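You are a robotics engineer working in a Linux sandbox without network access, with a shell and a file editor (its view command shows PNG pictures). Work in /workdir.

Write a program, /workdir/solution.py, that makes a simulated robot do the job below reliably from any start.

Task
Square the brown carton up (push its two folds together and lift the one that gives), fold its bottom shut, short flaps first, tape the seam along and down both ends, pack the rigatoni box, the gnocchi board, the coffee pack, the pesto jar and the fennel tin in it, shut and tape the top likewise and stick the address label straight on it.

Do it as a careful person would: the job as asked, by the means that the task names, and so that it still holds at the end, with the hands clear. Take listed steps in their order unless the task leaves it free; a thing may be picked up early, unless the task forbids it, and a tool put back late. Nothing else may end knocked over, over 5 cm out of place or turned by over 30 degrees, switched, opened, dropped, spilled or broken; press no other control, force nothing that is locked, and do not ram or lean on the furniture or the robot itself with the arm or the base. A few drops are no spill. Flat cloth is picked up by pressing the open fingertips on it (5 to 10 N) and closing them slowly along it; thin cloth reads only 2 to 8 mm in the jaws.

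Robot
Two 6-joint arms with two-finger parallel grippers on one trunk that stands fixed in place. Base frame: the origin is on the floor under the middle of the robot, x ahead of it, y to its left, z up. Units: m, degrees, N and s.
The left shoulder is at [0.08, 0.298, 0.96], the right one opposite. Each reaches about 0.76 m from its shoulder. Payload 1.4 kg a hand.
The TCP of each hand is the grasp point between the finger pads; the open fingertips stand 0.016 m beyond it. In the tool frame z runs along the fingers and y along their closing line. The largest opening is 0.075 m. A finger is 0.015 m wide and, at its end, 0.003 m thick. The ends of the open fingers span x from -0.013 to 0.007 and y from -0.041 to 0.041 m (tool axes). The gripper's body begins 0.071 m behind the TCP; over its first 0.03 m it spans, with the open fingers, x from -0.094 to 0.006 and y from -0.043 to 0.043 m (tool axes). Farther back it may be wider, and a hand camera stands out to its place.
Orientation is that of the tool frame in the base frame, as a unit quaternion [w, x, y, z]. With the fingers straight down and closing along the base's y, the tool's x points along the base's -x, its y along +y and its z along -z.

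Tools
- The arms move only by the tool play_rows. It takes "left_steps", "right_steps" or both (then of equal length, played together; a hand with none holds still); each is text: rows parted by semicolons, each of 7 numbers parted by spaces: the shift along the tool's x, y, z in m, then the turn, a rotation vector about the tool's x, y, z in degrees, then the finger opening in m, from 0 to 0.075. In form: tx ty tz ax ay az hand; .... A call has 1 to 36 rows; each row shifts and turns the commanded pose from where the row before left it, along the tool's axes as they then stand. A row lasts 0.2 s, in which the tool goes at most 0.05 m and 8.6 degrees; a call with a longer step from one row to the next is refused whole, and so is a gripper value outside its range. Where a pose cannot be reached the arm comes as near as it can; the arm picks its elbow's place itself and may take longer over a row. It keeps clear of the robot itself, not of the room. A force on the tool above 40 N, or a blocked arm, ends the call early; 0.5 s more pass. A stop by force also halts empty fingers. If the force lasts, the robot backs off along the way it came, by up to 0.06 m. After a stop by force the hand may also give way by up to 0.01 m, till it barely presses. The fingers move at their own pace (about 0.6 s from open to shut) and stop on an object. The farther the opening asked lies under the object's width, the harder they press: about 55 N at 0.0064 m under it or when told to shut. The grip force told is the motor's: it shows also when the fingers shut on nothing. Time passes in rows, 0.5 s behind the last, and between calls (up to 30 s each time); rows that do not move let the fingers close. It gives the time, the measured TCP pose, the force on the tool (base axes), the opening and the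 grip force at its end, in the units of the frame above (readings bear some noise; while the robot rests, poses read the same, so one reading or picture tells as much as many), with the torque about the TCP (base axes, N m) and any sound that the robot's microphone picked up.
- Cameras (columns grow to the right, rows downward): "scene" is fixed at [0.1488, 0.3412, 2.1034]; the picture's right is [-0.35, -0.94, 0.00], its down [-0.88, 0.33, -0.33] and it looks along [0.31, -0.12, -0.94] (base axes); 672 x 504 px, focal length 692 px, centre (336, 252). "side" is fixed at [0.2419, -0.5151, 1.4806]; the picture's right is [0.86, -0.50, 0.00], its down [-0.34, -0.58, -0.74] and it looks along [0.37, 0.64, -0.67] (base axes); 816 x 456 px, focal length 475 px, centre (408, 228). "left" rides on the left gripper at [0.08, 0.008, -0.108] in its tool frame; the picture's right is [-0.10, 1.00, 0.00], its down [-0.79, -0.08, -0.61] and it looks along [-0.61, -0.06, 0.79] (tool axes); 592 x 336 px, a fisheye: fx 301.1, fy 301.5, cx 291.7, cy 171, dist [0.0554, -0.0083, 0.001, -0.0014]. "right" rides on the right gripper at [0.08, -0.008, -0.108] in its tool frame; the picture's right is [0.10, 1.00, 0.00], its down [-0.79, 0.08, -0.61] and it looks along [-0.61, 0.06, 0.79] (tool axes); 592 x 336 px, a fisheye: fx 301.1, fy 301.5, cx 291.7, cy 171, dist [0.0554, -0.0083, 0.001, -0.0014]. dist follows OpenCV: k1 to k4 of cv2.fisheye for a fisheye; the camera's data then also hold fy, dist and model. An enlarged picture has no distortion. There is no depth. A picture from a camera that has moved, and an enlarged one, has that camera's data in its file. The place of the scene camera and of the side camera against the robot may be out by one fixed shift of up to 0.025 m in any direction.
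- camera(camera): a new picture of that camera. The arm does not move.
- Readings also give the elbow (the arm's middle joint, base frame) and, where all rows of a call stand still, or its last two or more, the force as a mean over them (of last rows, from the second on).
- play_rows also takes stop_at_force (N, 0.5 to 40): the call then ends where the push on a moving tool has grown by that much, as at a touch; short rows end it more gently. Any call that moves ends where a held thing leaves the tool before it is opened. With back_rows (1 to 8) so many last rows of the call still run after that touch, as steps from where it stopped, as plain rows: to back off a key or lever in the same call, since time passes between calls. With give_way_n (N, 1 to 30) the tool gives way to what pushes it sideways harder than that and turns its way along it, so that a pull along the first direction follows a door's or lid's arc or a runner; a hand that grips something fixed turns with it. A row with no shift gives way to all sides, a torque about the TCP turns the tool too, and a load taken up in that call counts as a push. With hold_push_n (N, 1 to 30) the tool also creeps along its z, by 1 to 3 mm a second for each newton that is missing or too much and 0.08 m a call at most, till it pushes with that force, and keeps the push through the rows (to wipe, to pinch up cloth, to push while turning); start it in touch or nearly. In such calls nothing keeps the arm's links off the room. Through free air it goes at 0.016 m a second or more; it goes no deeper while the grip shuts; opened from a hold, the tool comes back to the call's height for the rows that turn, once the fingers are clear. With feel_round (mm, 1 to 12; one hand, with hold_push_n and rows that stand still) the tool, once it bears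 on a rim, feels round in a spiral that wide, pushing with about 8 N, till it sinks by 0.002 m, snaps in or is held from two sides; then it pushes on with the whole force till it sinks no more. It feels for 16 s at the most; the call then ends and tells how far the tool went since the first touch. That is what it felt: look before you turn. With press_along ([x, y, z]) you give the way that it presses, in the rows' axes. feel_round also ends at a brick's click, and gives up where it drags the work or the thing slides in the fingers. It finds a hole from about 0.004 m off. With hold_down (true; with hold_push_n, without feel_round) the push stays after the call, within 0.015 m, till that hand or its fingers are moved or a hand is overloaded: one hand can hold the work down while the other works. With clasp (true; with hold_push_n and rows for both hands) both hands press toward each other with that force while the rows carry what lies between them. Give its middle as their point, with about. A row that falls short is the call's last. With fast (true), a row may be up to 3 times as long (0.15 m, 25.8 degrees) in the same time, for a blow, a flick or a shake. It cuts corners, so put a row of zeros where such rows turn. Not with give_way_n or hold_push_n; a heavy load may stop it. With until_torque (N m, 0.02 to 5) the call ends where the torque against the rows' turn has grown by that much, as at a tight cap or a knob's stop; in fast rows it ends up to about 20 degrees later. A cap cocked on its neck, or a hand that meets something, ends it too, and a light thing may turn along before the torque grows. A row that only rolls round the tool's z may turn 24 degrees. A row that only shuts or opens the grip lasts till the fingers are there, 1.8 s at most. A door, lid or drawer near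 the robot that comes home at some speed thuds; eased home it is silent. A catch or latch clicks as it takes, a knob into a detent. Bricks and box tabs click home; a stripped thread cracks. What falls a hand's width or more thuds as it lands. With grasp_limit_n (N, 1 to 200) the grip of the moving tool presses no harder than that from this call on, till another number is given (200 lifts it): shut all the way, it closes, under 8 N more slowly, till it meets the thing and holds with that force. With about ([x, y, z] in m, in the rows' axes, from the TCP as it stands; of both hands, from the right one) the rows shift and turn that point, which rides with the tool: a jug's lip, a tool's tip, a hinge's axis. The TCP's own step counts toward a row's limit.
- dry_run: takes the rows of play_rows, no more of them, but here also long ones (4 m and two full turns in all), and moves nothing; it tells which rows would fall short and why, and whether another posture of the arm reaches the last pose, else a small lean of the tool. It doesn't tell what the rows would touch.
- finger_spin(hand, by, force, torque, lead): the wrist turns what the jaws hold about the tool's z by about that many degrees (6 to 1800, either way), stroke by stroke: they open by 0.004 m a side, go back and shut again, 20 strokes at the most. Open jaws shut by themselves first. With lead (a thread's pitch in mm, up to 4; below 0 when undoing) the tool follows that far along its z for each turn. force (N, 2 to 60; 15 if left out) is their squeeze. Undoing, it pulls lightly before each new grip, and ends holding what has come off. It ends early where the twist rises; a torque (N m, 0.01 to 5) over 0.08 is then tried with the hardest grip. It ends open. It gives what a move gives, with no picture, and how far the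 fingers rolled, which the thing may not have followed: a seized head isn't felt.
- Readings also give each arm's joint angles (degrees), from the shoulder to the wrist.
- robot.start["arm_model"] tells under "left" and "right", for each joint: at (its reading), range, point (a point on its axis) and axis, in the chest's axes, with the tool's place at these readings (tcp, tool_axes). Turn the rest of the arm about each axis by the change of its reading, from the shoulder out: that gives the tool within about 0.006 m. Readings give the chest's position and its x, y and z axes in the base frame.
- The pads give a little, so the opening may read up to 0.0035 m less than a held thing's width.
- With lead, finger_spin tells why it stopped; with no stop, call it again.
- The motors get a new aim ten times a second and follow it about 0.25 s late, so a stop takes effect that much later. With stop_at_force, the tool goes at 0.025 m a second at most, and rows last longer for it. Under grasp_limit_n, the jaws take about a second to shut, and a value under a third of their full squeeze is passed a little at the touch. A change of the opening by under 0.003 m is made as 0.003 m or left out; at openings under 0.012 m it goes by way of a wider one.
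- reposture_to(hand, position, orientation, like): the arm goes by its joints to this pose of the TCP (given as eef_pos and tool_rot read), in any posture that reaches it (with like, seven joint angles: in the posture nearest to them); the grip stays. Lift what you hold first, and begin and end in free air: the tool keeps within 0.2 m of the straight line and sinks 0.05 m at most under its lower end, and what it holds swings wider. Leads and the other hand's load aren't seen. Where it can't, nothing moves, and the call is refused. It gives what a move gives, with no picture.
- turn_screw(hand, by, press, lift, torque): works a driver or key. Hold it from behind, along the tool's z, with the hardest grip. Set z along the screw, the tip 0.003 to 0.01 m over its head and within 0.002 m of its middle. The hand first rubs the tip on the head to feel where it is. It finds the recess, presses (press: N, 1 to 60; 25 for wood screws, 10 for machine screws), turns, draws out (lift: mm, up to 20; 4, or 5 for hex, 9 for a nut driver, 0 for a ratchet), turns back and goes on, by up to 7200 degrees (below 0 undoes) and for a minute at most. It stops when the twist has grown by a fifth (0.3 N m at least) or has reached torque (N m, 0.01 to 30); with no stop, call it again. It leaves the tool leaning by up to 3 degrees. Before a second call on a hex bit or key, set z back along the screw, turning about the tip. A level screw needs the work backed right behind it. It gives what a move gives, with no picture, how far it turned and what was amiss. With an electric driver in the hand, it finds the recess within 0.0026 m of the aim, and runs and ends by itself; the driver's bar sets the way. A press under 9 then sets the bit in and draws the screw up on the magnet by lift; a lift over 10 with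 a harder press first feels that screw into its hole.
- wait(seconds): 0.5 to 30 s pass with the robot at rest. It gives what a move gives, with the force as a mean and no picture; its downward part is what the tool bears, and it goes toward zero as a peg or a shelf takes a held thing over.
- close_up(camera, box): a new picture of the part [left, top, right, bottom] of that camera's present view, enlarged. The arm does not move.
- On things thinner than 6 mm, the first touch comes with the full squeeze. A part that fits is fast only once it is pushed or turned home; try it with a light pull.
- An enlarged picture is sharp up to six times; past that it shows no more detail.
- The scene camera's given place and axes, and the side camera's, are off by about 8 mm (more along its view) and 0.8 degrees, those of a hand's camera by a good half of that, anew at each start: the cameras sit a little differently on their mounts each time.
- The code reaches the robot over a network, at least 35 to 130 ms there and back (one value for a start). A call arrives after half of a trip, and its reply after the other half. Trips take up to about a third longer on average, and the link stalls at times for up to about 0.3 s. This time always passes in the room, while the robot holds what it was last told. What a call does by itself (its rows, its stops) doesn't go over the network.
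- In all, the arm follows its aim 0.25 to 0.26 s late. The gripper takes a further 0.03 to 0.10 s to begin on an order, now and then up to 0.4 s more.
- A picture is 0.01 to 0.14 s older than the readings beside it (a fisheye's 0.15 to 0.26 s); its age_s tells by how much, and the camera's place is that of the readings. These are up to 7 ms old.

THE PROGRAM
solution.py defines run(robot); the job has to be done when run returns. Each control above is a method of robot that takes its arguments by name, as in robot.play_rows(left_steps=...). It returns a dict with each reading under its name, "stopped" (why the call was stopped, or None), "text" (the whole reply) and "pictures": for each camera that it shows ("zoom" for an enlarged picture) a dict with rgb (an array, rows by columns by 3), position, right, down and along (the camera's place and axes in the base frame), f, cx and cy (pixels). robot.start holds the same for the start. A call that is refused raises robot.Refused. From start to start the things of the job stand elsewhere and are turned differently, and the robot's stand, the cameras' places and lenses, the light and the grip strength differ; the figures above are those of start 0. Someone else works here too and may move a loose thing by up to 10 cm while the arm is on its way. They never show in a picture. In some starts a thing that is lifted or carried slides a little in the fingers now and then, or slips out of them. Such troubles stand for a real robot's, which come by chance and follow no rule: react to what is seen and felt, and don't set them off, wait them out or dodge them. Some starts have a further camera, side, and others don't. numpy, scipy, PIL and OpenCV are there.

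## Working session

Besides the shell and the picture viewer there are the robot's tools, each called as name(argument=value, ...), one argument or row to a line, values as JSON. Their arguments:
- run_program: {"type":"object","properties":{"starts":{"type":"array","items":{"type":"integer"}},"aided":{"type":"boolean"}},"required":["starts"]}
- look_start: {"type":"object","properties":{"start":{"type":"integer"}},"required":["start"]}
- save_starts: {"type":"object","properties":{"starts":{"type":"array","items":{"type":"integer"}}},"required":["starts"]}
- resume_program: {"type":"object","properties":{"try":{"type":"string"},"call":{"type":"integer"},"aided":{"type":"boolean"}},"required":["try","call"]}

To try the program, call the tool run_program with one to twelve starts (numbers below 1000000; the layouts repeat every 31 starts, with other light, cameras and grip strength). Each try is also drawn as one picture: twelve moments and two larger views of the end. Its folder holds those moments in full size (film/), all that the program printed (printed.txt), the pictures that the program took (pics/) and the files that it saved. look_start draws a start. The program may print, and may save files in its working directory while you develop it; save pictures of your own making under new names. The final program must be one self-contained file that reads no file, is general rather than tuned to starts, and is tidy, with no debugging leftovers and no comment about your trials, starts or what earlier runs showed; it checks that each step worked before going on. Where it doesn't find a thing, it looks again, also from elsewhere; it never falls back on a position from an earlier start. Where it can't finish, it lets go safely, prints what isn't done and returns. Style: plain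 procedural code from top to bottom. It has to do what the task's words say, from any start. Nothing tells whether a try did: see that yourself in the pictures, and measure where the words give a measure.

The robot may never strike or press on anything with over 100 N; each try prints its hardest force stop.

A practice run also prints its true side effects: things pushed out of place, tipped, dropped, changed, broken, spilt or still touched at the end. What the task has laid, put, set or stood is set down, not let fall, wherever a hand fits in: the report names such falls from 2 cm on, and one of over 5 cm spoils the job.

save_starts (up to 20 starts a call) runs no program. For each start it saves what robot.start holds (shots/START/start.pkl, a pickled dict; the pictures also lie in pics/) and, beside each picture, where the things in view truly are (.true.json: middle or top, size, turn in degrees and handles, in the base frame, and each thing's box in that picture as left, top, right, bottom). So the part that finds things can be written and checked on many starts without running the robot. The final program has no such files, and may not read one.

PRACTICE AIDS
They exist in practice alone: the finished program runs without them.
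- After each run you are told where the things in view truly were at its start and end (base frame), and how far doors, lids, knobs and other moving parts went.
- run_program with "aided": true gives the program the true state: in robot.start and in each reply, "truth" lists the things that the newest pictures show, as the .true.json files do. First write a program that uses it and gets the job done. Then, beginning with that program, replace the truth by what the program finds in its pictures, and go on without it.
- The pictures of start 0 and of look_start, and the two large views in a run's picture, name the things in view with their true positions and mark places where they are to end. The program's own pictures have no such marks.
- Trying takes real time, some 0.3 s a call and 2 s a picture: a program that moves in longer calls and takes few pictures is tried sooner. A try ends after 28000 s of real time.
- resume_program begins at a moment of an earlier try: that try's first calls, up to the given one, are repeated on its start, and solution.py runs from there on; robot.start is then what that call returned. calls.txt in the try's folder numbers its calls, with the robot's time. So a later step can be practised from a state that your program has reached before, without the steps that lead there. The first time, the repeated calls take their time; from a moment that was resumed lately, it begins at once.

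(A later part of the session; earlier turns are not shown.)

```bash
cd /workdir && sed -n 650,937p job.py
```

```text
    S.point["right"] = TIP
    peek('free')


def folding(box):
    return [astride(box, 15, 0.075, 0.035, 0.105), astride(box, 72, 0.0125, 0.002), {h: flap_way(box, h, 90) for h in SIDE},
            {"left": on_long_flap(box, "left", 0, 0.012, 0), "right": flap_way(box, "right", 30)}, on_short_flaps(box, 120)]


def fold_flaps(box):
    """Folds the upper flaps in, the short ones first. The long ones spring back part of the way."""
    spot, far = free_spot(standing((0.42, -0.04 - 0.02 * bool(S.packed)), 0, lower=box.lower), folding, (0, -10, 10)), 0
    for tries in range(4):
        box = bring_carton(box, spot._replace(upper=box.upper))
        if far <= 18 and (tries or S.packed):
            _, box, (_, *leans) = locate(box._replace(upper=(5, 5, 5, 5)))
            if tries or max(leans[:2]) > 2.5:
                tried(spread_long_flaps, box)
                box = locate(box).box
        if far > 18 or tried(fold_short_flaps, box) and tried(lean_far_flap, box):
            tried(fold_long_flaps, box)
        _, box, (_, near, far, *_) = locate(*(box._replace(upper=upper) for upper in (SPRUNG, (5, 40, 88, 88), (5, 5, 25, 25))))
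        if min(near, far) > 35:
            return box._replace(upper=SPRUNG)
    raise Unfinished("the flaps do not stay folded")


GUN_GRASP, GUN_PIVOT = tool(180, -20), HANDLE + vec(0.14, 0.015, 0.003)
END, TOP = HALF_LONG + ROLLER, ROLLER + 0.0016


def at_handle(gun, yaw, hand_yaw, up=0.0, grip=None, pivot=HUB, shift=ZERO):
    """The right hand at the handle of the gun, as it lies when turned to that yaw about the pivot."""
    pivot_place = vec(*gun.p[:2], TABLE + 0.029 + up) + rz(gun.yaw) @ (pivot - HUB)
    return Way(pivot_place + rz(yaw) @ (HANDLE - pivot + shift), rz(hand_yaw) @ GUN_GRASP, grip)


def yaw_in_reach(gun, pivot=HUB):
    """The nearest yaw of the gun at which the wrist can take its handle and the hand keeps clear of the robot's stand."""
    for yaw in gun.yaw + np.arange(60):
        clear = yaw > gun.yaw + 35 or leeway("right", at_handle(gun, gun.yaw, yaw - 3, 0.03, 0.07), [STAND]) > 0.023
        if clear and solve_arm("right", *at_handle(gun, yaw, yaw, pivot=pivot)[:2])[0][5] - S.errors["right"][5] < 113:
            break
    return yaw


def fetch_gun():
    """Swings the handle round to where the wrist can take it, grips it and lifts the gun."""
    gun = find_gun(True)
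    if np.linalg.norm(gun.p - S.gun.p) > 0.03 and not S.gun_taken:
        S.gun_home = gun
    S.gun, yaw, held = gun, gun.yaw, yaw_in_reach(gun)
    travel({"right": at_handle(gun, yaw, held - 3, 0.14, 0.07)}, rest=1)
    seen = hub_of(find_handle(snap("right"), gun.p))
    log('handle %.2f' % seen.score, ((seen.p - gun.p) @ rz(yaw) * 1000)[:2].round(0), wrap(seen.yaw - yaw), held - yaw)
    if seen.score < 0.9 or np.linalg.norm(seen.p - gun.p) > 0.014:
        doubt(gun.p, "tape gun")
    S.gun_taken = True
    creep = 0.00065 * np.clip(held - yaw - 17, -17, 17) * X
    play({"right": [at_handle(gun, yaw, held - 3, up, shift=creep) for up in (0.05, 0)]}, rest=1)
    play({"right": [at_handle(gun, turned, held, 0, grip, shift=creep)
                    for turned, grip in (((yaw + held) / 2, 0.05), (held, 0.035), (held, 0))]}, step=0.008, rest=4, grasp_limit_n=200)
    if not 0.018 < width("right") < 0.027:
        raise Stopped("the gun's handle is not in the jaws")
    S.point["right"] = S.roller = -GUN_GRASP.T @ HANDLE
    S.sources["right"] = S.cmd["right"]
    S.load["right"] = (4.8, S.point["right"] + GUN_GRASP.T @ GUN_MASS)
    play({"right": [at_handle(gun, held, held, 0.05, shift=creep)]}, step=0.012)
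    play({"right": [at_handle(gun, held, held, 0.24)]})


def lay_gun_down():
    """Sets the gun down at its own place and pushes its handle back round with the loose jaws."""
    def way(yaw, up=0.0, grip=None, aside=0.0):
        return at_handle(S.gun_home, yaw, held, up, grip, GUN_PIVOT, aside * Y)

    yaw, held = S.gun_home.yaw, yaw_in_reach(S.gun_home, GUN_PIVOT)
    slack = ramp(held - yaw, [0, 8], [0, 0.018])
    play({"right": swing_path("right", way(held, 0.24)) + [way(held, 0.04)]}, step=0.02, swing=5)
    play({"right": [way(held)]}, step=0.008, rest=1)
    unload("right")
    S.gun = S.gun_home
    play({"right": [way(held, 0, 0.03), way((yaw + held) / 2, 0, 0.04), way(yaw, 0, 0.05, slack), way(yaw, 0, 0.07)]}, step=0.008, rest=1)
    play({"right": [way(yaw, 0.05), way(yaw, 0.22)]})


def return_gun():
    """Puts the gun back till it is seen to lie where it lay."""
    for tries in range(4):
        if "right" in S.sources:
            tried(lay_gun_down)
        go_to_rest()
        S.gun = find_gun(False)
        log('back', ((S.gun.p - S.gun_home.p) * 1000)[:2].round(0), wrap(S.gun.yaw - S.gun_home.yaw))
        if np.linalg.norm(S.gun.p - S.gun_home.p) < 0.035 and abs(wrap(S.gun.yaw - S.gun_home.yaw)) < 22:
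            S.gun_taken = False
            return
        if tries < 3:
            tried(fetch_gun)
    print("Not done: the tape gun does not lie as it lay.")


def gun_way(box, along, up, slope, forward=0.0, down=0.0):
    """The roller's middle over the seam, with the handle raised by slope from the way that the tape is laid."""
    nose = box.F @ vec(0, -cos(slope), -sin(slope))
    axle = -box.F @ X
    R = np.column_stack([nose, np.cross(axle, nose), axle]) @ GUN_GRASP
    return Way(on(box, 0, along, up) - R @ S.roller, R, None, box.F @ vec(0, forward, -down))


def across_seam(box, up, grip, newtons=0.0, backing=0.0):
    return tip(on(box, 0, 0.085, up), box.F @ tool(-90, 40), grip, box.F @ vec(0, -backing, -newtons))


def beside_seam(box, up, newtons=0.0, forward=0.0):
    return tip(on(box, 0.064, 0, up), tool(-95, 65), 0, box.F @ vec(0, forward, -newtons))


def roller_along(box):
    return ((contact("right") - box.c) @ box.F)[1]


def hold_flaps(box):
    travel({"left": across_seam(box, 0.1, 0.07)})
    if box.upper == SHUT:
        play({"left": [across_seam(box, 0.025, 0.045)]})
        play({"left": [across_seam(box, 0.003, 0.045, newtons) for newtons in (0, 18)]}, step=0.004, rest=2)
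    else:
        play({"left": [across_seam(box, 0.06, 0.07)]})
        play({"left": [across_seam(box, 0.04, 0.07), across_seam(box, 0.02, 0.06, 10), across_seam(box, 0.003, 0.045, 20)]}, step=0.01, rest=2)


def taping(box):
    return [{"left": across_seam(box, 0.003, 0.045)}, {"left": beside_seam(box, 0.004)}] + [
        {"right": gun_way(box, *at)} for at in ((-0.155, 0.02, 95), (-0.155, -0.062, 103), (0.14, 0.012, 42), (0.14, -0.055, 42))]


def press_firmer():
    S.firmer = min(S.firmer + 2.5, 5)


def roll_on_wall(box):
    """Rolls up the right wall to just under its rim; again and more firmly, if the tape is not heard to unroll."""
    low = -0.048 if S.packed else -0.056
    for _ in range(3):
        S.heard, newtons = "", 10 + S.firmer
        play({"right": [gun_way(box, -END - 0.02, low, 103)]}, step=0.015)
        play({"right": [gun_way(box, -END, low, 103, push) for push in (0, newtons)],
              "left": [S.cmd["left"], across_seam(box, 0.003, 0.045, 20, newtons - 4)]}, step=0.008, rest=1)
        S.into = box.F @ Y
        for up in np.linspace(low + 0.008, -0.014, 3):
            if not -0.015 < roller_along(box) + END < 0.035:
                raise Stopped("the roller does not meet the wall")
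            guide("right", [gun_way(box, roller_along(box), up, 103, newtons)], step=0.008)
        log('edge %.0f' % (1000 * (roller_along(box) + END)), *['MUTE'] * ("rip" not in S.heard))
        if "rip" in S.heard:
            return
        press_firmer()
        play({"right": [gun_way(box, -END + off, -0.014, 103) for off in (0, -0.02)], "left": [across_seam(box, 0.003, 0.045, 20)]}, step=0.012)
    raise Stopped("the tape does not take on the wall")


def roll_along(box, places):
    """Rolls along the seam; the places are how far along and at what slope."""
    guide("right", [gun_way(box, along, TOP, slope, 0, 11 + 0.6 * S.firmer) for along, slope in places], step=0.012, swing=5)


def roll_up(box):
    """Rolls the tape up the right wall and over its rim, and notes how high the roller truly is. Gives how far the carton slid."""
    play({"right": swing_path("right", gun_way(box, -END - 0.02, TOP + 0.03, 90))}, step=0.03, swing=6)
    roll_on_wall(box)
    peek('wall')
    slid = np.clip(roller_along(box) + END - 0.008, -0.01, 0.02)
    climb = ((-0.004, 101, 5), (0.004, 99, 3), (0.012, 98, 2), (0.024, 96, 1))
    play({"right": [gun_way(box, slid + 0.004 - END, *at) for at in climb]}, step=0.006)
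    log('up', ((contact("right") - on(box, 0, slid - END, 0)) @ box.F * 1000).round(0))
    along = slid + 0.028 - END
    guide("right", [gun_way(box, along, 0.024, 96)], step=0.008)
    log('on', ((contact("right") - on(box, 0, slid - END, 0)) @ box.F * 1000).round(0))
    play({"right": [gun_way(box, along, TOP, 98, 1, 8)], "left": [across_seam(box, 0.003, 0.045, 20)]}, step=0.008)
    roll_along(box, [(along + by, 98) for by in (0.008, 0.028)])
    sunk = np.clip(on(box, 0, 0, TOP)[2] - contact("right")[2], -0.014, 0.014)
    log('sunk %.0f' % (1000 * sunk))
    S.point["right"] = S.roller = S.roller - sunk * GUN_GRASP.T @ X
    return slid


def roll_to_rim(box):
    """Rolls on with the handle sinking, and nearer to the left rim if no tape is heard to unroll on the last stretch."""
    roll_along(box, ((0.04, 85), (0.063, 70), (0.085, 55)))
    S.heard = ""
    roll_along(box, ((0.103, 44), (0.111, 42)))
    for along in (0.116, 0.121):
        if "rip" not in S.heard:
            log('further', along)
            roll_along(box, [(along, 42)])


def roll_down(box):
    """Takes the roller over the left rim and rolls the tape down that wall."""
    play({"right": [gun_way(box, 0.113, TOP + 0.001, 42, 1)]}, step=0.006)
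    for off in (0.008, 0.016, 0.024):
        play({"right": [gun_way(box, END + off, TOP - 0.002, 42, 1), gun_way(box, END + off, -0.013, 42, 0, 1)]}, step=0.006, rest=1)
        log('over', ((contact("right") - on(box, 0, END, 0)) @ box.F * 1000).round(0))
        if contact("right")[2] < box.c[2] - 0.004:
            break
    peek('over')
    newtons = 7 + 0.5 * S.firmer
    play({"left": [beside_seam(box, 0.004, 22, newtons / 2)],
          "right": [gun_way(box, END - 0.006, -0.015, 42, 0, 1), gun_way(box, END, -0.017, 42, -newtons, 1)]}, step=0.007, rest=1)
    log('far wall', ((contact("right") - on(box, 0, END, 0)) @ box.F * 1000).round(0))
    S.into = -box.F @ Y
    guide("right", [gun_way(box, roller_along(box), up, 42, -newtons) for up in (-0.026, -0.04, -0.054)], step=0.008)
    peek('down')


def lay_tape(box):
    """Rolls the tape up the right wall, along the seam and down the left wall, and cuts it."""
    hold_flaps(box)
    box = box._replace(c=on(box, 0, roll_up(box), 0))
    roll_along(box, [(along, 98) for along in (-0.054, -0.031, -0.008, 0.015)])
    peek('half')
    play({"left": [across_seam(box, 0.003, 0.045), across_seam(box, 0.04, 0.045), drawn_back(across_seam(box, 0.05, 0), 0.06),
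                   beside_seam(box, 0.08)._replace(p=beside_seam(box, 0.08).p + 0.18 * Y)]}, step=0.025)
    roll_to_rim(box)
    log('end', ((contact("right") - on(box, 0, 0.111, TOP)) @ box.F * 1000).round(0))
    peek('top')
    play({"left": [beside_seam(box, 0.04), beside_seam(box, 0.012)]})
    play({"left": [beside_seam(box, 0.004), beside_seam(box, 0.004, 22)]}, step=0.01)
    roll_down(box)
    cut_tape(box)


def cut_tape(box):
    """Tips the gun till its blade is heard to go through the tape, and takes both hands off the carton."""
    S.heard, wall = "", roller_along(box)
    for off, up, slope, push in ((0.002, -0.056, 52, 4), (0.004, -0.058, 58, 2), (0.008, -0.06, 64, 0), (0.014, -0.062, 70, 0),
                                 (0.035, -0.07, 70, 0), (0.06, -0.075, 70, 0)):
        play({"right": [gun_way(box, wall + off, up, slope, -push)]}, step=0.006, swing=4, rest=1)
        if "snap" in S.heard:
            break
    else:
        raise Stopped("the tape is not cut")
    log('cut', slope, '%.0f' % (1000 * (wall - END)))
    play({"right": [gun_way(box, wall + max(off, 0.04), up + 0.01, 42), gun_way(box, wall + 0.05, 0.05, 50)]}, step=0.015)
    play({"left": [beside_seam(box, 0.004), beside_seam(box, 0.05), raised(drawn_back(beside_seam(box, 0.05), 0.15), 0.05)]})
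    play({"right": [gun_way(box, 0.05, 0.1, 70)]})


def is_taped(box):
    """Whether tape is seen all along the seam and well down both ends."""
    watch(box)
    scene, *hands = carton_pictures(box)
    top = tape_marks(scene, box, [(along, CARD) for along in np.linspace(-0.11, 0.11, 12)])
    ends = [tape_marks(pic, box, [(s * (HALF_LONG + 0.002), -down) for down in (0.012, 0.02, 0.028, 0.036)])
            for pic, s in zip(hands, SIDE.values())]
    log('marks', *[(100 * m).round().astype(int) for m in (np.sort(top)[:3], *ends)])
    return np.sort(top)[1] > 0.032 and np.min(ends) > 0.05


def tape_seam(box, next_spot):
    """Tapes the upper seam, puts the gun back, brings the carton to where it is needed next and looks at the tape."""
    strips = 0
    for _ in range(7):
        box = bring_carton(box, free_spot(standing((0.42, -0.12), 50, box.upper, box.lower), lambda at: taping(at) + holding(at), (0, 4)))
        mark('turn%d' % bool(S.packed))
        laid = tried(fetch_gun) and tried(lay_tape, box)
        if S.gun_taken:
            return_gun()
        box = locate(box._replace(upper=SHUT), box._replace(upper=SPRUNG)).box
        if box.upper == SHUT:
            box, strips = bring_carton(box, next_spot()), strips + laid
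            if is_taped(box):
                return box
            if strips == 3:
                print("Not sure: the tape holds, but it is not seen all along the seam and down both ends.")
                return box
        if laid:
            press_firmer()
    raise Unfinished("the tape does not hold the flaps")


def tape_bottom(box):
    return tape_seam(box, tipping_spot)


def tape_top(box):
    return tape_seam(box, labelling_spot)
```

```bash
cd /workdir && cat mot.py plan.py
```

```text
STIFFNESS = vec(380, 430, 230, 23, 13, 11)
TIP = vec(-0.003, 0.0, 0.016)
ZERO = np.zeros(3)
Way = namedtuple("Way", "p R grip push", defaults=(None, ZERO))


class State:
    """What the program knows: the robot, its last reply and the commanded poses."""


class Stopped(Exception):
    """A move did not get through."""


class Unfinished(Exception):
    """A step of the job cannot be done."""


S = State()


def read_pose(hand):
    w = S.last[hand + "_tool_rot"]
    return vec(*S.last[hand + "_eef_pos"]), Rot.from_quat([w[1], w[2], w[3], w[0]]).as_matrix()


def offset_pose(hand, p, R, offsets):
    """The pose that the tool has when the joints stand so many degrees further."""
    q = solve_arm(hand, p, R)[0]
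    p0, R0 = arm_points(hand, q)[4:]
    p1, R1 = arm_points(hand, q + offsets)[4:]
    return p + p1 - p0, R1 @ R0.T @ R


def true_pose(hand, p, R, errors):
    """Where the tool is when it reads so. The errors begin with six of the joints and three of the arm's place."""
    p, R = offset_pose(hand, p, R, errors[:6])
    return p + errors[6:9], R


def pose(hand):
    return true_pose(hand, *read_pose(hand), S.errors[hand])


def width(hand):
    return S.last[hand + "_grip_width"]


def call(tool, **args):
    reply = getattr(S.robot, tool)(**args)
    if "left_eef_pos" in reply:
        S.last = reply
    S.heard += "".join(line for line in reply["text"].splitlines() if line.startswith("heard"))
    return reply


def begin(robot):
    S.robot, S.last = robot, robot.start
    S.errors = {"left": np.zeros(15), "right": np.zeros(15), "scene": np.zeros(6)}
    S.white, S.adrift, S.sources, S.heard = {}, set(), {}, ""
    S.load = {h: (0.0, ZERO) for h in SIDE}
    S.point, S.into = {h: TIP for h in SIDE}, ZERO
    S.first = {h: read_pose(h) for h in SIDE}
    S.sent = dict(S.first)
    S.goods, S.shapes, S.packed, S.label, S.around, S.doubted = {}, dict(GOODS), [], None, [], ZERO
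    S.gun, S.gun_home, S.gun_taken, S.firmer = None, None, False, 0
    S.edge, S.bounds = 0.0, vec(0.55, 0.44)
    S.cmd = {h: Way(*pose(h), 0.075) for h in SIDE}


def tool(azimuth, tilt=0.0, roll=0.0):
    """Tool axes: fingers down, leant by tilt so that they point along the azimuth, rolled about themselves."""
    return rz(azimuth) @ ry(-tilt) @ DOWN @ rz(roll)


def tip(p, R, grip=None, push=ZERO):
    """The waypoint that puts the middle between the fingertips at p."""
    return Way(p - R @ TIP, R, grip, push)


def blend(a, b, t):
    return Way(a.p + t * (b.p - a.p), a.R @ turn(t * turn_of(a.R.T @ b.R)), b.grip, a.push + t * (b.push - a.push))


def eased(hand, p, R, spare=3.0):
    """The pose, turned about the working point or drawn in as little as keeps the joints off their ends."""
    point = p + R @ S.point[hand]
    for _ in range(40):
        q = solve_arm(hand, point - R @ S.point[hand], R)[0]
        allowed = np.clip(q, LIMITS[:, 0] + spare, LIMITS[:, 1] - spare)
        shoulder, _, pitch, _, _, R = arm_points(hand, allowed)
        if q[2] < 28:
            axis = np.cross(pitch - point, shoulder - point)
            if np.linalg.norm(axis) > 0.04:
                R = turn(unit(axis)) @ R
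            else:
                point = point + 0.002 * unit(shoulder - point)
        elif np.abs(q - allowed).max() < 1:
            break
    return point - R @ S.point[hand], R


def command(hand, way):
    """The pose to ask for, so that the soft joints come to rest at the waypoint under its push and the load."""
    bend = np.zeros(6)
    weight, centre = S.load[hand]
    if weight or way.push.any():
        q = solve_arm(hand, way.p, way.R)[0]
        near = [arm_points(hand, q + d)[4:] for d in np.vstack([np.zeros(6), 0.1 * np.eye(6)])]
        work = np.array([(p + R @ S.point[hand]) @ way.push + (p + R @ centre)[2] * weight for p, R in near])
        bend = np.degrees((work[1:] - work[0]) / np.radians(0.1) / STIFFNESS)
    errors = S.errors[hand]
    return eased(hand, *offset_pose(hand, way.p - errors[6:9], way.R, bend - errors[:6]))


def play(paths, step=0.03, swing=7.0, rest=0, **options):
    """Takes each hand through its list of waypoints; the lists run in step."""
    rows = {h: [] for h in paths}
    at = {h: S.cmd[h] for h in paths}
    sent = {h: S.sent[h] for h in paths}
    for k in range(max(len(w) for w in paths.values())):
        goal, n = {}, 1
        for h, ways in paths.items():
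            g = Way(*ways[min(k, len(ways) - 1)])
            goal[h] = g._replace(grip=at[h].grip) if g.grip is None else g
            (p0, R0), sent[h] = sent[h], command(h, g)
            n = max(n, np.linalg.norm(sent[h][0] - p0) / step, np.linalg.norm(turn_of(R0.T @ sent[h][1])) / swing)
        n = int(np.ceil(n - 1e-6))
        for h in paths:
            rows[h] += [blend(at[h], goal[h], (i + 1) / n) for i in range(n)]
        at = goal
    for h in rows:
        rows[h] += [rows[h][-1]] * rest
    for k in range(0, len(rows[h]), 36):
        for h in rows:
            text = []
            for way in rows[h][k:k + 36]:
                (p0, R0), (p1, R1) = S.sent[h], command(h, way)
                shift, spin = R0.T @ (p1 - p0), turn_of(R0.T @ R1)
                part = 1 / max(1.0, np.linalg.norm(shift) / 0.049, np.linalg.norm(spin) / 8.5)
                text.append("%.5f %.5f %.5f %.3f %.3f %.3f %.4f" % (*(part * shift), *(part * spin), way.grip))
                S.sent[h], S.cmd[h] = (p0 + R0 @ (part * shift), R0 @ turn(part * spin)), way
            options[h + "_steps"] = ";".join(text)
        reply = call("play_rows", **options)
        if reply["stopped"] or "out of reach" in reply["text"]:
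            for h in SIDE:
                S.sent[h], S.cmd[h] = read_pose(h), Way(*pose(h), S.cmd[h].grip)
            S.adrift = set(SIDE)
            raise Stopped(reply["stopped"] or "out of reach")


def contact(hand, way=None):
    """Where the hand's working point is, or would be at a waypoint."""
    p, R = pose(hand) if way is None else way[:2]
    return p + R @ S.point[hand]


def effort(hand):
    """The force that the working point exerts, judged by how far it lags behind its waypoint."""
    way = S.cmd[hand]
    q = solve_arm(hand, way.p, way.R)[0]
    near = np.array([contact(hand, arm_points(hand, q + d)[4:]) for d in np.vstack([np.zeros(6), 0.1 * np.eye(6)])])
    lever = (near[1:] - near[0]) / np.radians(0.1)
    softness = lever.T @ (lever / STIFFNESS[:, None]) + 0.0006 * np.eye(3)
    return way.push + np.linalg.solve(softness, contact(hand, way) - contact(hand))


def guide(hand, ways, most=3.0, **options):
    """Like play for one hand, but makes up for what holds it back. Along its push the hand follows the surface."""
    for way in ways:
        into, drag = unit(way.push), effort(hand)
        for normal in (S.into, into):
            drag = drag - normal * (normal @ drag)
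        drag *= min(1.0, most / (np.linalg.norm(drag) + 1e-9))
        depth = np.clip(into @ (contact(hand) - contact(hand, way)), -0.012, 0.012) if S.into @ into > 0.9 else 0.0
        S.into = into
        play({hand: [way._replace(p=way.p + depth * into, push=way.push + drag)]}, **options)


def raised(way, by, grip=None):
    return Way(way.p + by * Z, way.R, grip)


def drawn_back(way, by):
    return Way(way.p - by * way.R @ Z, way.R, way.grip)


def joint_path(hand, *postures):
    """Waypoints along which the joints turn evenly from one posture to the next."""
    postures = [solve_arm(hand, *S.cmd[hand][:2])[0], *postures]
    return [Way(*arm_points(hand, a + t * (b - a))[4:], 0.075)
            for a, b in zip(postures, postures[1:]) for t in np.linspace(0.25, 1, 4)]


def swing_path(hand, goal, start=None, n=6):
    """Waypoints along which the joints turn evenly. The working point goes round the shoulder and rises early or sinks late."""
    start, axis = start or S.cmd[hand], vec(0.06, 0.3 * SIDE[hand], 0)
    q0, q1 = (solve_arm(hand, *eased(hand, *way[:2]))[0] for way in (start, goal))
    a, b = (contact(hand, way) - axis for way in (start, goal))
    angle, ways = wrap(bearing(b) - bearing(a)), []
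    for t in np.arange(1, n) / n:
        point = axis + rz(t * angle) @ (a + t * (rz(-angle) @ b - a)) + t * (1 - t) * abs(b[2] - a[2]) * Z
        R = arm_points(hand, q0 + t * (q1 - q0))[5]
        ways.append(Way(point - R @ S.point[hand], R, goal.grip))
    return ways + [goal]


def travel(goals, rest=0):
    """Takes the hands through free air. One that was stopped on an earlier move is given its place afresh."""
    play({h: swing_path(h, way) for h, way in goals.items()}, step=0.035, rest=rest)
    for hand in S.adrift & set(goals):
        x, y, z, w = Rot.from_matrix(S.sent[hand][1]).as_quat().tolist()
        call("reposture_to", hand=hand, position=S.sent[hand][0].tolist(), orientation=[w, x, y, z])
        S.adrift.remove(hand)


CAMERA = vec(0.08, 0, -0.108)
REST = vec(8, -55, 130, 75, 90, 0)
ROLLER, HUB, HANDLE, GUN_MASS = 0.012, vec(-0.099, 0.06, 0), vec(-0.193, 0.036, -0.003), vec(-0.113, 0.045, 0)


def block(middle, yaw, length, breadth, top, bottom=TABLE):
    return vec(middle[0], middle[1], (top + bottom) / 2), rz(yaw), vec(length, breadth, top - bottom) / 2


STAND = block((0, 0), 0, 0.316, 0.86, 0.893, 0.82)


def loose_blocks(without=None):
    """The goods on the table, the label's feeder and the tape gun."""
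    blocks = [block(at.p, at.yaw, S.shapes[name].size[0], S.shapes[name].size[-1], at.p[2])
              for name, at in S.goods.items() if name != without]
    if S.label:
        blocks.append(block(S.label.p + 0.026 * rz(S.label.yaw) @ X, S.label.yaw, 0.15, 0.14, 0.82))
    if S.gun:
        G = rz(S.gun.yaw)
        blocks += [block(S.gun.p, S.gun.yaw, 0.11, 0.11, 0.8), block(S.gun.p + G @ vec(-0.04, -0.035, 0), S.gun.yaw, 0.32, 0.06, 0.8)]
    return blocks


def room_blocks():
    """The table, the robot's stand, all that lies to the left of the goods, and the leaflet's place behind them."""
    return [block((0.5, 0), 0, 3, 3, TABLE, 0), STAND,
            block((0.5, S.bounds[1] + 0.5), 0, 3, 1, 2), block((S.bounds[0] + 0.5, 0.11), 0, 1, 0.46, 1.0)]


def carton_block(box):
    return block(box.c, heading(box.F), 2 * HALF_WIDE + 0.01, 2 * HALF_LONG + 0.01, box.c[2] + FLAP * cos(min(box.upper)))


def gaps(points, blocks):
    """How far each point is from the nearest block."""
    middle, F, half = (np.array(part) for part in zip(*blocks))
    d = np.abs(np.einsum("...mj,mjk->...mk", points[..., None, :] - middle, F)) - half
    return (np.linalg.norm(np.maximum(d, 0), axis=-1) + np.minimum(d.max(-1), 0)).min(-1)


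def to_spare(hand, way):
    """How many degrees the joints have left at a waypoint; below 0, it is out of reach."""
    errors = S.errors[hand]
    q, spare = solve_arm(hand, way.p - errors[6:9], way.R)
    return min(spare + 3, (q - errors[:6] - LIMITS[:, 0]).min(), (LIMITS[:, 1] - q + errors[:6]).min(), q[2] - 24 + min(spare, 0))


def strain(pairs, blocks=()):
    """How many degrees the joints lack for these waypoints of the hands, plus the millimetres that they lack in room."""
    total = 0.0
    for hand, way in (item for pair in pairs for item in pair.items()):
        points, radii = arm_balls(hand, way)
        elbow_bound = ramp(points[-1, 0], [-0.05, 0.15], [0.38, S.bounds[1]])
        from_stand = (gaps(points, [STAND]) - radii).min()
        lacks = [0.028 - from_stand, 3 * (0.021 - from_stand), points[-1, 1] + radii[-1] - elbow_bound]
        if blocks:
            lacks.append(0.012 - (gaps(points, blocks) - radii).min())
        total += max(0, 3 - to_spare(hand, way)) + 1000 * np.maximum(0, lacks).sum()
    return total


def cheapest(options, extra):
    """Of pairs of a cost and a choice, the one that costs least when the extra cost of its choice is added."""
    best = (np.inf, None)
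    for cost, choice in sorted(options, key=lambda option: option[0]):
        if cost < best[0]:
            best = min(best, (cost + extra(choice), choice), key=lambda option: option[0])
    return best


def arm_balls(hand, way):
    """The arm from its elbow on, as middles and radii."""
    q = solve_arm(hand, way.p, way.R)[0]
    shoulder, elbow, pitch, wrist, _, _ = arm_points(hand, q)
    half = (0.075 if way.grip is None else way.grip) / 2
    fingers = [(x, s * y, z, r) for s in (1, -1) for x, y, z, r in
               ((0.003, half + 0.001, 0.012, 0.003), (-0.009, half + 0.001, 0.012, 0.003), (-0.004, half + 0.006, -0.015, 0.007),
                (-0.03, half + 0.006, -0.015, 0.007), (-0.012, half + 0.022, -0.058, 0.009), (-0.07, half + 0.022, -0.058, 0.009),
                (-0.005, 0.035, -0.083, 0.012), (-0.083, 0.035, -0.083, 0.012))]
    own = np.array(fingers + [(-0.044, 0, -0.125, 0.032), (-0.044, 0, -0.166, 0.035), (*CAMERA, 0.022)])
    motor = wrist + 0.065 * unit(np.cross(np.cross(Z, pitch - shoulder), pitch - wrist))
    points = np.vstack([way.p + own[:, :3] @ way.R.T, motor, np.linspace(pitch, elbow, 5)])
    return points, np.r_[own[:, 3], 0.03, [0.042] * 5]


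def leeway(hand, way, blocks):
    """The room between the arm and the blocks."""
    points, radii = arm_balls(hand, way)
    return (gaps(points, blocks) - radii).min()


def get_to(goals, rest=0):
    """Like travel, with a second try after backing off."""
    if not tried(travel, goals, rest):
        travel(goals, rest)


def look_at(hand, target, distance, azimuths, blocks=()):
    """Takes a picture of the target with the hand's camera, from as steeply above as the arm allows."""
    blocks, now = [*blocks, *room_blocks(), *loose_blocks()], solve_arm(hand, *S.cmd[hand][:2])[0]

    def view(azimuth, tilt):
        R = tool(azimuth, tilt - 20)
        way = Way(target - distance * tool(azimuth, tilt) @ Z - R @ CAMERA, R, 0.075)
        swing = np.abs(solve_arm(hand, way.p, R)[0] - now).max()
        return tilt + 0.1 * swing + 9999 * max(0, 0.025 - leeway(hand, way, blocks)) + 50 * strain([{hand: way}]), way

    get_to({hand: min((view(a, t) for a in azimuths for t in range(0, 61, 10)), key=lambda v: v[0])[1]}, rest=1)
    return snap(hand)


def free_spot(ideal, work, yaws=(0,), extra=lambda box: 0, inset=0.09):
    """The carton as near to the ideal as it stands well on the table, is clear of other things, and lets the hands work."""
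    shifts, options = np.arange(-0.18, 0.181, 0.01), []
    moves = np.stack(np.meshgrid(shifts, shifts, [0.0]), -1).reshape(-1, 3)
    for yaw in yaws:
        box = moved(ideal, (0, 0, yaw))
        rim = np.array([on(box, a * HALF_WIDE, b * HALF_LONG, up) for a in (-1, -0.5, 0, 0.5, 1) for b in np.linspace(-1, 1, 7)
                        for up in (-WALL, -0.04, 0.02, FLAP)]) * vec(1, 1, 0) + (TABLE + 0.01) * Z
        gap = np.array([gaps(moves + point, loose_blocks()) for point in np.unique(rim.round(3), axis=0)]).min(0)
        short = np.maximum(S.edge + inset - middle_of(box)[0], 0.19 - rim[:, 0].min()) - moves[:, 0]
        costs = np.linalg.norm(moves, axis=1) + 0.002 * abs(yaw) + 10 * np.maximum(0, 0.02 - gap) + 20 * np.maximum(0, short)
        options += [(costs[k], moved(box, moves[k])) for k in np.argsort(costs)[:500]]
    return cheapest(options, lambda box: 0.008 * (strain(work(box), loose_blocks()) + extra(box)))[1]


def watch(box):
    """Puts both hands up beside the carton, with their cameras on it."""
    middle = middle_of(box)
    get_to({h: tip(vec(min(middle[0] - 0.07, 0.36), middle[1] + 0.21 * s, middle[2] + 0.17), tool(-65 * s, 28), 0.075)
            for h, s in SIDE.items()}, rest=1)


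def carton_pictures(box):
    return [snap("scene", middle_of(box), 0.25), snap("left"), snap("right")]


def go_to_rest():
    rest = {h: Way(*arm_points(h, REST)[4:], 0.075) for h in SIDE}
    away = {h: way for h, way in rest.items() if np.linalg.norm(way.p - S.cmd[h].p) > 0.001 or h in S.adrift}
    if away:
        get_to(away)


def best_fit(pics, guesses, reach, turns=(0,)):
    """The best fit that begins at one of the guesses or, while none is good, within the reach of them."""
    steps = np.arange(-reach, reach + 0.01, 0.06)
    shifts = [(x, y, a) for a in turns for x in steps for y in steps] + [(0, 0, 20), (0, 0, -20)]
    fits = []
    for shift in sorted(shifts, key=lambda shift: np.linalg.norm(shift * vec(1, 1, 0.004))):
        fits += [fit_carton(pics, moved(box, shift)) for box in guesses]
        if max(fit.support for fit in fits) > 0.6:
            break
    return max(fits, key=lambda fit: fit.support)


def locate(*guesses):
    """Looks where the carton is and how it stands. If it isn't near a guess, looks for it with the arms out of the way."""
    watch(guesses[0])
    fit = best_fit(carton_pictures(guesses[0]), guesses, 0.06)
    if fit.support < 0.42:
        go_to_rest()
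        scene = snap("scene", middle_of(guesses[0]), 0.4)
        rough = best_fit([scene], guesses, 0.18, (0, 30, -30)).box
        watch(rough)
        fit = best_fit([scene, snap("left"), snap("right")], [rough, *guesses], 0.06)
        need(fit.support > 0.3, "the carton is not to be seen as it should stand")
    S.around = [carton_block(fit.box)]
    return fit
```

```bash
cd /workdir && for f in runs/06[1-4]_*/printed.txt; do n=$(grep -o "MUTE" $f | wc -l); [ $n -gt 0 ] && echo $f $n; done; cat vlat.py; cat f4.py; cat l2.sh
```

```text
exec(open('ana.py').read())
import re
rows=[]
for d in sorted(glob.glob('runs/06[234]_*'))+sorted(glob.glob('runs/%s_*'%sys.argv[1]) if len(sys.argv)>1 else []):
    L=states(d); s=''
    for f in sorted(glob.glob(d+'/p*_half.png')+glob.glob(d+'/p*_down.png')):
        n=int(f.split('/p')[-1][:3]); st=[x for x in L if x[0]>n]
        if not st: continue
        T=st[0][3]; g=T.get('red tape gun'); c=T.get('brown carton inside')
        if not g or g['call']<n or not c: s+=' -'; continue
        C=T.get('brown carton') or c
        ax=rz(c['yaw']+90)@X; ax*=np.sign(ax@rz(50)@X)
        a=(vec(*g['centre'])-c['top'])@ax; b=(vec(*g['handles'][0])-c['top'])@ax
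        s+=' %s%.0f/%.0f%s'%(f[-8],1000*(b+2.07*(a-b)),1000*b,'' if c['call']>=n else '?'); rows.append((f[-8]=='h',1000*(b+2.07*(a-b)),1000*b,c['call']>=n))
    out(d[5:].replace('start',''),s)
r=np.array(rows)
for k in (1,0): m=r[(r[:,0]==k)&(r[:,3]>0)]; out(k,len(m),m[:,1:3].mean(0),m[:,1:3].std(0))
def main(robot):
    PEEK[0]=("hang","hooked","pinch","taken","label0","label1","label2","label3","half","down")
    whole(robot)
#!/bin/bash
# l2.sh run_start from to [width]
sed -n "/$2/,/$3/p" /workdir/runs/${1/_/_start}/log.txt | grep -av '^[0-9]*:[a-z][a-z0-9]*$\|^PRINT.*stopped in\|^EASED' | sed 's/  */ /g; s/\. / /g; s/\.\]/]/g; s/\[ /[/g; s/ [0-9]*s>/>/; s/; the commanded.*//; s/(the readings.*//; s/stopped in //; s/ hand)/)/; s/the force on the tool passed its limit at/F/; s/Stopped: //; s/is not where it was seen/moved/; s/\(\.[0-9][0-9]\)[0-9]*/\1/g' | cut -c1-110 | paste -sd'|' | cut -c1-${4:-1500}
```

```bash
cd /workdir && cat pack.py
```

```text
Grasp = namedtuple("Grasp", "tilt offset twist lean", defaults=(0.0, 0.0, 0.0))


def is_long(name):
    return len(GOODS[name].size) > 1


def grasp_height(name, grasp):
    """How high above the foot of one of the goods the TCP goes."""
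    return max(0.6 * S.shapes[name].height, 0.016 * cos(grasp.tilt) + 0.0075 * abs(sin(grasp.tilt)) + 0.04 * abs(sin(grasp.lean)))


def round_good(name, at, grasp, back=0.0):
    """The open hand round one of the goods, or drawn back from there. The fingers are tilted toward its yaw."""
    R = rz(at.yaw + grasp.twist) @ rx(grasp.lean) @ ry(-grasp.tilt) @ DOWN
    return Way(vec(*at.p[:2], TABLE + grasp_height(name, grasp)) + grasp.offset * rz(at.yaw) @ X - back * R @ Z, R, 0.075)


def packing_grasp(name):
    return Grasp(0, 0.02) if is_long(name) else Grasp(35)


def fetching_grasps(name):
    """Grasps for the left hand, each with a cost for how awkward it is."""
    length, low = GOODS[name].size[0], GOODS[name].height < 0.02
    tilts = (-30, -15, 0, 15, 30, 40, 44 if low else 50)
    if not is_long(name):
        return [(0.1 * abs(tilt - 20), Grasp(tilt)) for tilt in tilts] + [(6, Grasp(50, -0.01))]
    return [(0.1 * abs(tilt - 10) + 10 * abs(part) + 0.2 * abs(twist) + 0.25 * abs(lean), Grasp(tilt, part * length, twist, lean))
            for tilt in tilts for part in (0, -0.2, 0.2, -0.36) for twist in (0, 10, -10, 20, -20)
            for lean in ((0, 8, -8) if low else (0, 10, -10, 20, -20))]


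def hindrance(hand, name, at, grasp):
    blocks = [*S.around, *room_blocks()[2:], *loose_blocks(name)]
    return strain([{hand: round_good(name, at, grasp, back)} for back in (0, 0.07)], blocks)


def best_grasp(hand, name, at, grasps):
    """Gives what hinders the best grasp, the thing with the yaw along which it is taken, and that grasp."""
    outward = bearing(at.p - vec(0.06, 0.3 * SIDE[hand], 0))
    if len(S.shapes[name].size) == 1:
        yaws = outward + np.arange(-120, 121, 20)
    else:
        yaws = at.yaw + np.arange(0, 360, 180 if is_long(name) else 90)
    at, grasp = cheapest([(cost + 0.02 * abs(wrap(yaw - outward)), (at._replace(yaw=yaw), grasp)) for yaw in yaws for cost, grasp in grasps],
                         lambda choice: 2 * hindrance(hand, name, *choice))[1]
    return hindrance(hand, name, at, grasp), at, grasp


def handover_spot(box, name, at, grasp):
    """A free place beside the carton where the left hand can set the thing down and the right hand can take it, after its cost."""
    def extra(spot):
        cost = 3000 * max(0, 0.01 + GOODS[name].size[0] / 2 - gaps(spot.p, S.around + loose_blocks(name)))
        cost += hindrance("left", name, spot, grasp._replace(twist=0, lean=0)) if cost < 60 else 0
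        return cost + sum(best_grasp("right", name, spot._replace(p=spot.p + slip), [(0, packing_grasp(name))])[0] if cost < 60 else 500
                          for slip in (vec(0.008, 0.008, 0), vec(0, -0.008, 0)))

    spots = [Find(vec(x, box.c[1] + HALF_LONG + y, at.p[2]), yaw, 0) for x in np.arange(max(0.3, S.edge + 0.055), 0.49, 0.02)
             for y in np.arange(0.07, 0.2, 0.02) for yaw in range(-160, 121, 20)]
    return cheapest([(20 * np.linalg.norm(spot.p - vec(0.38, 0.05, at.p[2])) + 30 * max(0, S.edge + 0.11 - spot.p[0])
                      + 0.02 * abs(spot.yaw + 20), spot) for spot in spots], extra)


def in_slot(box, name, far, level, up=0.0, grip=None):
    """The right hand with one of the goods in the carton: long ones on the right, round ones on the left, in two rows."""
    grasp, lean = packing_grasp(name), 20 * far
    height = CARD + level + grasp_height(name, grasp) * cos(lean) + 0.026 * sin(lean)
    return Way(on(box, 0.037 if far else -0.021, -0.006 if is_long(name) else 0.066, height - WALL + up),
               box.F @ ry(-lean) @ tool(90, grasp.tilt), grip)


def packing(box):
    return [{"right": in_slot(box, name, far, 0, up)} for name in ("coffee pack", "pesto jar") for far in (0, 1) for up in (0, 0.22)]


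def packing_spot():
    return free_spot(standing((0.43, -0.17), 0, lower=SHUT), lambda at: packing(at) + holding(at))


def next_slot(name):
    """Whether it goes into the far row, and on what level. The board shares a row with one of the other long things."""
    before = [other for other in S.packed if is_long(other) == is_long(name)]
    if len(before) == 2 or before == ["gnocchi board"]:
        return len(before) == 1, 0 if before[0] == "gnocchi board" and len(before) == 2 else GOODS[before[-1]].height
    return not before, 0


def lies_inside(box, name):
    pic = snap("scene", box.c, 0.2)
    return max(find_good(pic, S.shapes[name], box.c, (0.07, 0.1), TABLE + level).score for level in (CARD, 0.04)) > 1.1


def find_goods(box, errands):
    """Gives the goods that are seen on the table, and notes those that have slipped into the carton."""
    go_to_rest()
    pic, names = table_picture(), [name for name in reversed(GOODS) if name not in S.packed]
    seen = [name for name in names if spot_good(pic, name)]
    for name in names:
        if name in seen:
            continue
        if name == S.carried and lies_inside(box, name):
            S.packed.append(name)
            del S.goods[name]
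        elif seek_good(pic, name, errands[name]):
            seen.append(name)
    go_to_rest()
    return seen


def take_good(hand, name, at, grasp):
    """Goes to one of the goods, makes sure that it still lies there, and grips it."""
    over = round_good(name, at, grasp, 0.07)
    travel({hand: raised(over, max(0.03, (1.0 if hand == "right" else 0.92) - over.p[2]))})
    play({hand: [over]}, rest=1)
    seen = find_good(snap(hand), S.shapes[name], at.p, 0.03)
    along, across, _ = (seen.p - at.p) @ rz(at.yaw)
    log(hand[0], name[:3], '%.1f/%.0f/%.0f' % (seen.score, 1000 * along, 1000 * across))
    turned = is_long(name) and abs(sin(seen.yaw - at.yaw)) > 0.3
    if seen.score < 0.55 or abs(across) > 0.018 or abs(along) > 0.026 or turned:
        doubt(at.p, name)
    else:
        at = at._replace(p=at.p + np.clip(across, -0.01, 0.01) * rz(at.yaw) @ Y)
    play({hand: [round_good(name, at, grasp, back) for back in (0.05, 0)]}, step=0.012, rest=1)
    if pose(hand)[0][2] > S.cmd[hand].p[2] + 0.01:
        raise Stopped("the fingers did not get round the " + name)
    play({hand: [S.cmd[hand]._replace(grip=0)]}, rest=1, grasp_limit_n=18)
    if width(hand) < 0.03:
        raise Stopped("the %s is not in the jaws" % name)
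    S.load[hand], S.sources[hand] = (1.0, ZERO), S.cmd[hand]


def let_go(hand, opening):
    unload(hand)
    play({hand: [S.cmd[hand]._replace(grip=opening)]}, rest=2, grasp_limit_n=200)


def hand_over(box, name, at, grasp):
    """The left hand brings one of the goods to where the right hand can take it."""
    level, spot = grasp._replace(twist=0, lean=0), handover_spot(box, name, at, grasp)[1]
    take_good("left", name, at, grasp)
    start, end = S.cmd["left"], round_good(name, spot, level)._replace(grip=0)
    play({"left": [raised(start, 0.03)]}, step=0.015)
    inward = (start.p - vec(0.06, 0.3, start.p[2])) / (start.p[0] - 0.06)
    clear = raised(start, 0.03)._replace(p=start.p + 0.03 * Z - max(0, start.p[0] + 0.12 - S.bounds[0]) * inward)
    blocks = loose_blocks(name)
    path = [blend(S.cmd["left"], clear, t) for t in (0.5, 1)] + swing_path("left", raised(end, 0.03), clear)
    if blocks and any(leeway("left", way, blocks) < 0.01 or gaps(way.p * vec(1, 1, 0) + TABLE * Z, blocks) < 0.11 for way in path[:-1]):
        path = [raised(way, 0.05) for way in [S.cmd["left"], *path]]
    play({"left": path + [raised(end, 0.015)]}, step=0.025, swing=6)
    play({"left": [raised(end, -0.003)]}, step=0.008, rest=1)
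    S.goods[name] = spot
    let_go("left", 0.075)
    play({"left": [drawn_back(S.cmd["left"], 0.05), raised(drawn_back(S.cmd["left"], 0.06), 0.12)]})


def hooking(name, at, pulled=0.0, up=0.0):
    """The shut left fingers, leaning over the far edge of one of the goods."""
    outward = bearing(at.p - vec(0.06, 0.3, 0))
    across = rz(at.yaw) @ Y * np.sign(cos(at.yaw + 90 - outward))
    along = -rz(at.yaw) @ X * np.sign(cos(at.yaw - outward))
    edge = at.p + 0.026 * across + 0.015 * along if is_long(name) else at.p + 0.026 * rz(outward) @ X
    return tip(edge + (0.014 - pulled) * rz(outward) @ X + (up - 0.003) * Z, tool(outward, 50), 0)


def draw_nearer(name):
    at = S.goods[name]
    travel({"left": hooking(name, at, 0.05, 0.12)})
    play({"left": [hooking(name, at, 0, 0.03)]})
    play({"left": [hooking(name, at), hooking(name, at, 0.08)]}, step=0.01)
    peek('hooked', c=at.p, half=0.2)
    play({"left": [hooking(name, at, 0.07, 0.02), hooking(name, at, 0.1, 0.15)]})
    S.goods[name] = at._replace(p=at.p - 0.06 * unit((at.p - vec(0.06, 0.3, 0)) * vec(1, 1, 0)))


def stow(box, name, at, grasp):
    """The right hand takes one of the goods and sets it down in the carton."""
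    take_good("right", name, at, grasp)
    S.carried, (far, level) = name, next_slot(name)
    start, high = S.cmd["right"], box.c[2] + FLAP + 0.055
    end = in_slot(box, name, far, level)
    play({"right": [raised(start, 0.02)]}, step=0.012)
    play({"right": [raised(start, high - start.p[2])]})
    play({"right": swing_path("right", raised(end, high - end.p[2]))}, step=0.025, swing=6, rest=1)
    play({"right": [raised(end, 0.03)]}, step=0.018)
    play({"right": [raised(end, -0.002)]}, step=0.008, rest=1)
    log('in', ((pose("right")[0] - end.p) * 1000).round(0))
    if pose("right")[0][2] > end.p[2] + 0.02:
        raise Stopped("the %s did not get down into the carton" % name)
    S.packed.append(name)
    del S.goods[name]
    let_go("right", min(0.075, width("right") + 0.014))
    play({"right": [raised(end, 0.05), raised(end, high - end.p[2])]}, step=0.02)


def pack_goods(box):
    """Packs the goods, the nearest first. Each move begins with a new look."""
    errands, S.carried = dict.fromkeys(GOODS, 0), None
    while len(S.packed) < len(GOODS):
        seen = [name for name in find_goods(box, errands) if errands[name] < 8]
        if len(S.packed) == len(GOODS):
            break
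        need(seen, "not packed: " + ", ".join(name for name in GOODS if name not in S.packed))
        again = fit_carton([snap("scene", middle_of(box), 0.25)], box)
        if again.support < 0.4 or np.linalg.norm(again.box.c - box.c) > 0.007 or abs(heading(again.box.F) - heading(box.F)) > 2.5:
            box = locate(box).box
            box = bring_carton(box, packing_spot())
            go_to_rest()
        board_waits = not any(map(is_long, S.packed)) and not errands["gnocchi board"]
        seen.sort(key=lambda name: np.linalg.norm(S.goods[name].p - vec(0.06, 0.3, 0)) + 0.3 * (name == "gnocchi board" and board_waits))
        plans = {name: best_grasp("right", name, S.goods[name], [(0, packing_grasp(name))]) for name in seen}
        name = next((name for name in seen if plans[name][0] < 3 + 4 * errands[name] and not (name == "gnocchi board" and board_waits)), None)
        if name:
            tried(stow, box, name, *plans[name][1:])
        else:
            plans = {name: best_grasp("left", name, S.goods[name], fetching_grasps(name)) for name in seen}
            cost, name = cheapest([(max(3, plans[name][0]), name) for name in seen],
                                  lambda name: max(0, handover_spot(box, name, *plans[name][1:])[0] - 8))
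            log('plan', name[:3], '%.0f %.0f' % (plans[name][0], cost)) if cost > 3 else None
            if plans[name][0] > 6 and errands[name] < 3 and strain([{"left": hooking(name, S.goods[name])}]) < 25:
                tried(draw_nearer, name)
            else:
                tried(hand_over, box, name, *plans[name][1:])
        errands[name] += 1
    return locate(box).box


def at_label(at, dip, back=0.0, up=0.0, grip=0.03):
    """The right hand, lying flat, with the near end of the label between its fingertips."""
    return tip(at.p - (0.045 + back) * rz(at.yaw) @ X + up * Z, tool(at.yaw, 90 - dip, 90), grip)


def label_place(box):
    return Find(on(box, 0.041, 0, CARD), heading(box.F) + 90, 0)


def on_label(box, along, up=0.0, newtons=0.0, across=0.0, grip=0.0):
    return tip(on(box, 0.041 + across, along, CARD + 0.004 + up), box.F @ tool(0, 42), grip, -newtons * Z)


def fetching_label(back=0.0):
    dip = next((dip for dip in range(5, 40, 5) if to_spare("right", at_label(S.label, dip, 0.03)) > 2), 40)
    return [at_label(S.label, dip + 20, 0.07, 0.1), at_label(S.label, dip + 5, 0.04), at_label(S.label, dip, back),
            at_label(S.label, dip + 5, 0.03, 0.012, None), at_label(S.label, dip + 15, 0.08, 0.1, None)]


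def labelling(box):
    return [{"right": at_label(label_place(box), 18, 0, 0.009, 0)}, {"right": at_label(label_place(box), 22, 0.04, 0.02, 0)},
            {"left": on_label(box, 0.04)}, {"left": on_label(box, -0.05)}, *holding(box)]


def in_the_way(box):
    """How many millimetres of room the shut carton takes from the hand that fetches the label."""
    shut = [block(box.c, heading(box.F), 2 * HALF_WIDE, 2 * HALF_LONG, box.c[2])]
    return 1000 * max(0, 0.025 - min(leeway("right", way, shut) for way in fetching_label()))


def labelling_spot():
    return free_spot(standing((0.46, -0.04), -15, SHUT, SHUT), labelling, (0, -10, 10), in_the_way if S.label else lambda box: 0)


def look_for_label():
    """Finds the label on its feeder with the scene camera or, failing that, with the right hand's."""
    go_to_rest()
    rough = find_label(snap("scene"), (0.65, -0.3), (0.22, 0.22), LABEL_LEVEL)
    found = find_label(snap("scene", rough.p, 0.15), rough.p, 0.02, LABEL_LEVEL)
    near = S.label.p if S.label else vec(S.edge + 0.45, -0.27, LABEL_LEVEL)
    for shift in (0, 0.1, -0.1):
        log('label', versus('address label', found))
        if found.score > 1.3:
            break
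        found = find_label(look_at("right", near + shift * Y, 0.27, (-30, 0, 30), S.around), near + shift * Y, 0.12, LABEL_LEVEL)
    need(found.score > 1.3, "the label was not found")
    return found


def take_label(back):
    """Pinches the label's free end, so much nearer to its edge than usual, and peels it off the feeder."""
    high, before, there, off, away = fetching_label(back)
    travel({"right": high})
    play({"right": [before]}, step=0.02, rest=1)
    seen = find_label(snap("scene", S.label.p, 0.15), S.label.p, 0.03, LABEL_LEVEL)
    log('still %.2f %.0f' % (seen.score, 1000 * np.linalg.norm(seen.p - S.label.p)))
    if seen.score < 0.9 or np.linalg.norm(seen.p - S.label.p) > 0.008:
        doubt(S.label.p, "label")
    play({"right": [there]}, step=0.008, rest=1)
    play({"right": [there._replace(grip=0)]}, rest=3, grasp_limit_n=200)
    log('label w', width("right"))
    peek('pinch', c=S.label.p, half=0.2)
    if width("right") > 0.002:
        play({"right": [there, before]}, step=0.012)
        raise Stopped("the jaws have caught the label's feeder")
    play({"right": [off, away]}, step=0.01, rest=1)
    left = find_label(snap("scene", S.label.p, 0.15), S.label.p, 0.01, LABEL_LEVEL)
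    log('left %.2f' % left.score)
    peek('taken', c=S.label.p, half=0.25)
    if left.score > 1.2:
        raise Stopped("the label is still on its feeder")


def dab(box, along, across=0.0, grip=0.0):
    """Waypoints that lift the left fingers off the label and press them on it at another place."""
    here = S.cmd["left"]
    return [here._replace(push=ZERO), raised(here, 0.012)] + [on_label(box, along, up, push, across, grip) for up, push in ((0.012, 0), (0, 0), (0, 10))]


def stick_label(box):
    """Lays the label's far end on the flap, lowers the rest, and presses it on with the left hand."""
    at = label_place(box)
    play({"right": swing_path("right", at_label(at, 18, -0.02, 0.11, None)), "left": swing_path("left", on_label(box, 0.12, 0.1))}, step=0.02, swing=5, rest=2)
    peek('label0', c=at.p, half=0.2)
    play({"right": [at_label(at, 18, 0.102 * (cos(slope) - 1), 0.102 * sin(slope), None) for slope in (42, 32, 22, 12, 5)]}, step=0.008, rest=1)
    peek('label1', c=at.p, half=0.2)
    play({"left": [on_label(box, 0.035, 0.03)]})
    for along in (0.035, 0.005):
        play({"left": dab(box, along)}, step=0.008, rest=1)
    peek('label2', c=at.p, half=0.2)
    play({"right": [at_label(at, 18, 0, 0.011, 0.008), at_label(at, 20, 0.03, 0.012, 0.008)]}, step=0.006, rest=1)
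    peek('label3', c=at.p, half=0.2)
    play({"right": [at_label(at, 35, 0.1, 0.08, 0.008)]})
    for place in ((-0.025, 0, 0), (-0.048, 0, 0), (0, 0.024, 0.075), (0, -0.024, 0.075)):
        play({"left": dab(box, *place)}, step=0.012, rest=1)
    play({"left": [on_label(box, 0, up, 0, -0.024, 0.075) for up in (0, 0.12)]}, step=0.02)


def put_label_on(box):
    for back in (0, 0, 0.005, -0.005, 0.008):
        S.label = look_for_label()
        box = bring_carton(locate(box).box, labelling_spot())
        mark('label')
        if tried(take_label, back):
            tried(stick_label, box)
            break
    at = label_place(locate(box).box)
    inspect(box, 'end')
    go_to_rest()
    found = find_label(snap("scene", at.p, 0.15), at.p, 0.05, at.p[2])
    log('stuck %.2f' % found.score, ((found.p - at.p) @ box.F * 1000).round(0), '%.1f' % wrap(found.yaw - at.yaw))
    need(found.score > 1.2 and abs(wrap(2 * (found.yaw - at.yaw))) < 20, "the label is not seen straight on the carton")


def run(robot):
    begin(robot)
    steps = [("squaring the carton up", square_up), ("standing it bottom up", stand_on_flaps), ("folding the bottom", fold_flaps),
             ("taping the bottom", tape_bottom), ("turning it over", turn_upright), ("packing", pack_goods),
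             ("folding the top", fold_flaps), ("taping the top", tape_top), ("sticking the label on", put_label_on)]
    try:
        box = study_carton()
        survey(box)
        while steps:
            S.box = box
            mark('s%d' % (9 - len(steps)))
            box = steps[0][1](box)
            del steps[0]
    except (Unfinished, Stopped, ValueError, robot.Refused) as why:
        print("Not done (%s): %s." % (why, ", ".join(name for name, _ in steps)))
        log(*[f.name for f in traceback.extract_tb(why.__traceback__)][1:5])
        with suppress(robot.Refused):
            back_off()
    with suppress(Stopped, robot.Refused):
        go_to_rest()
```

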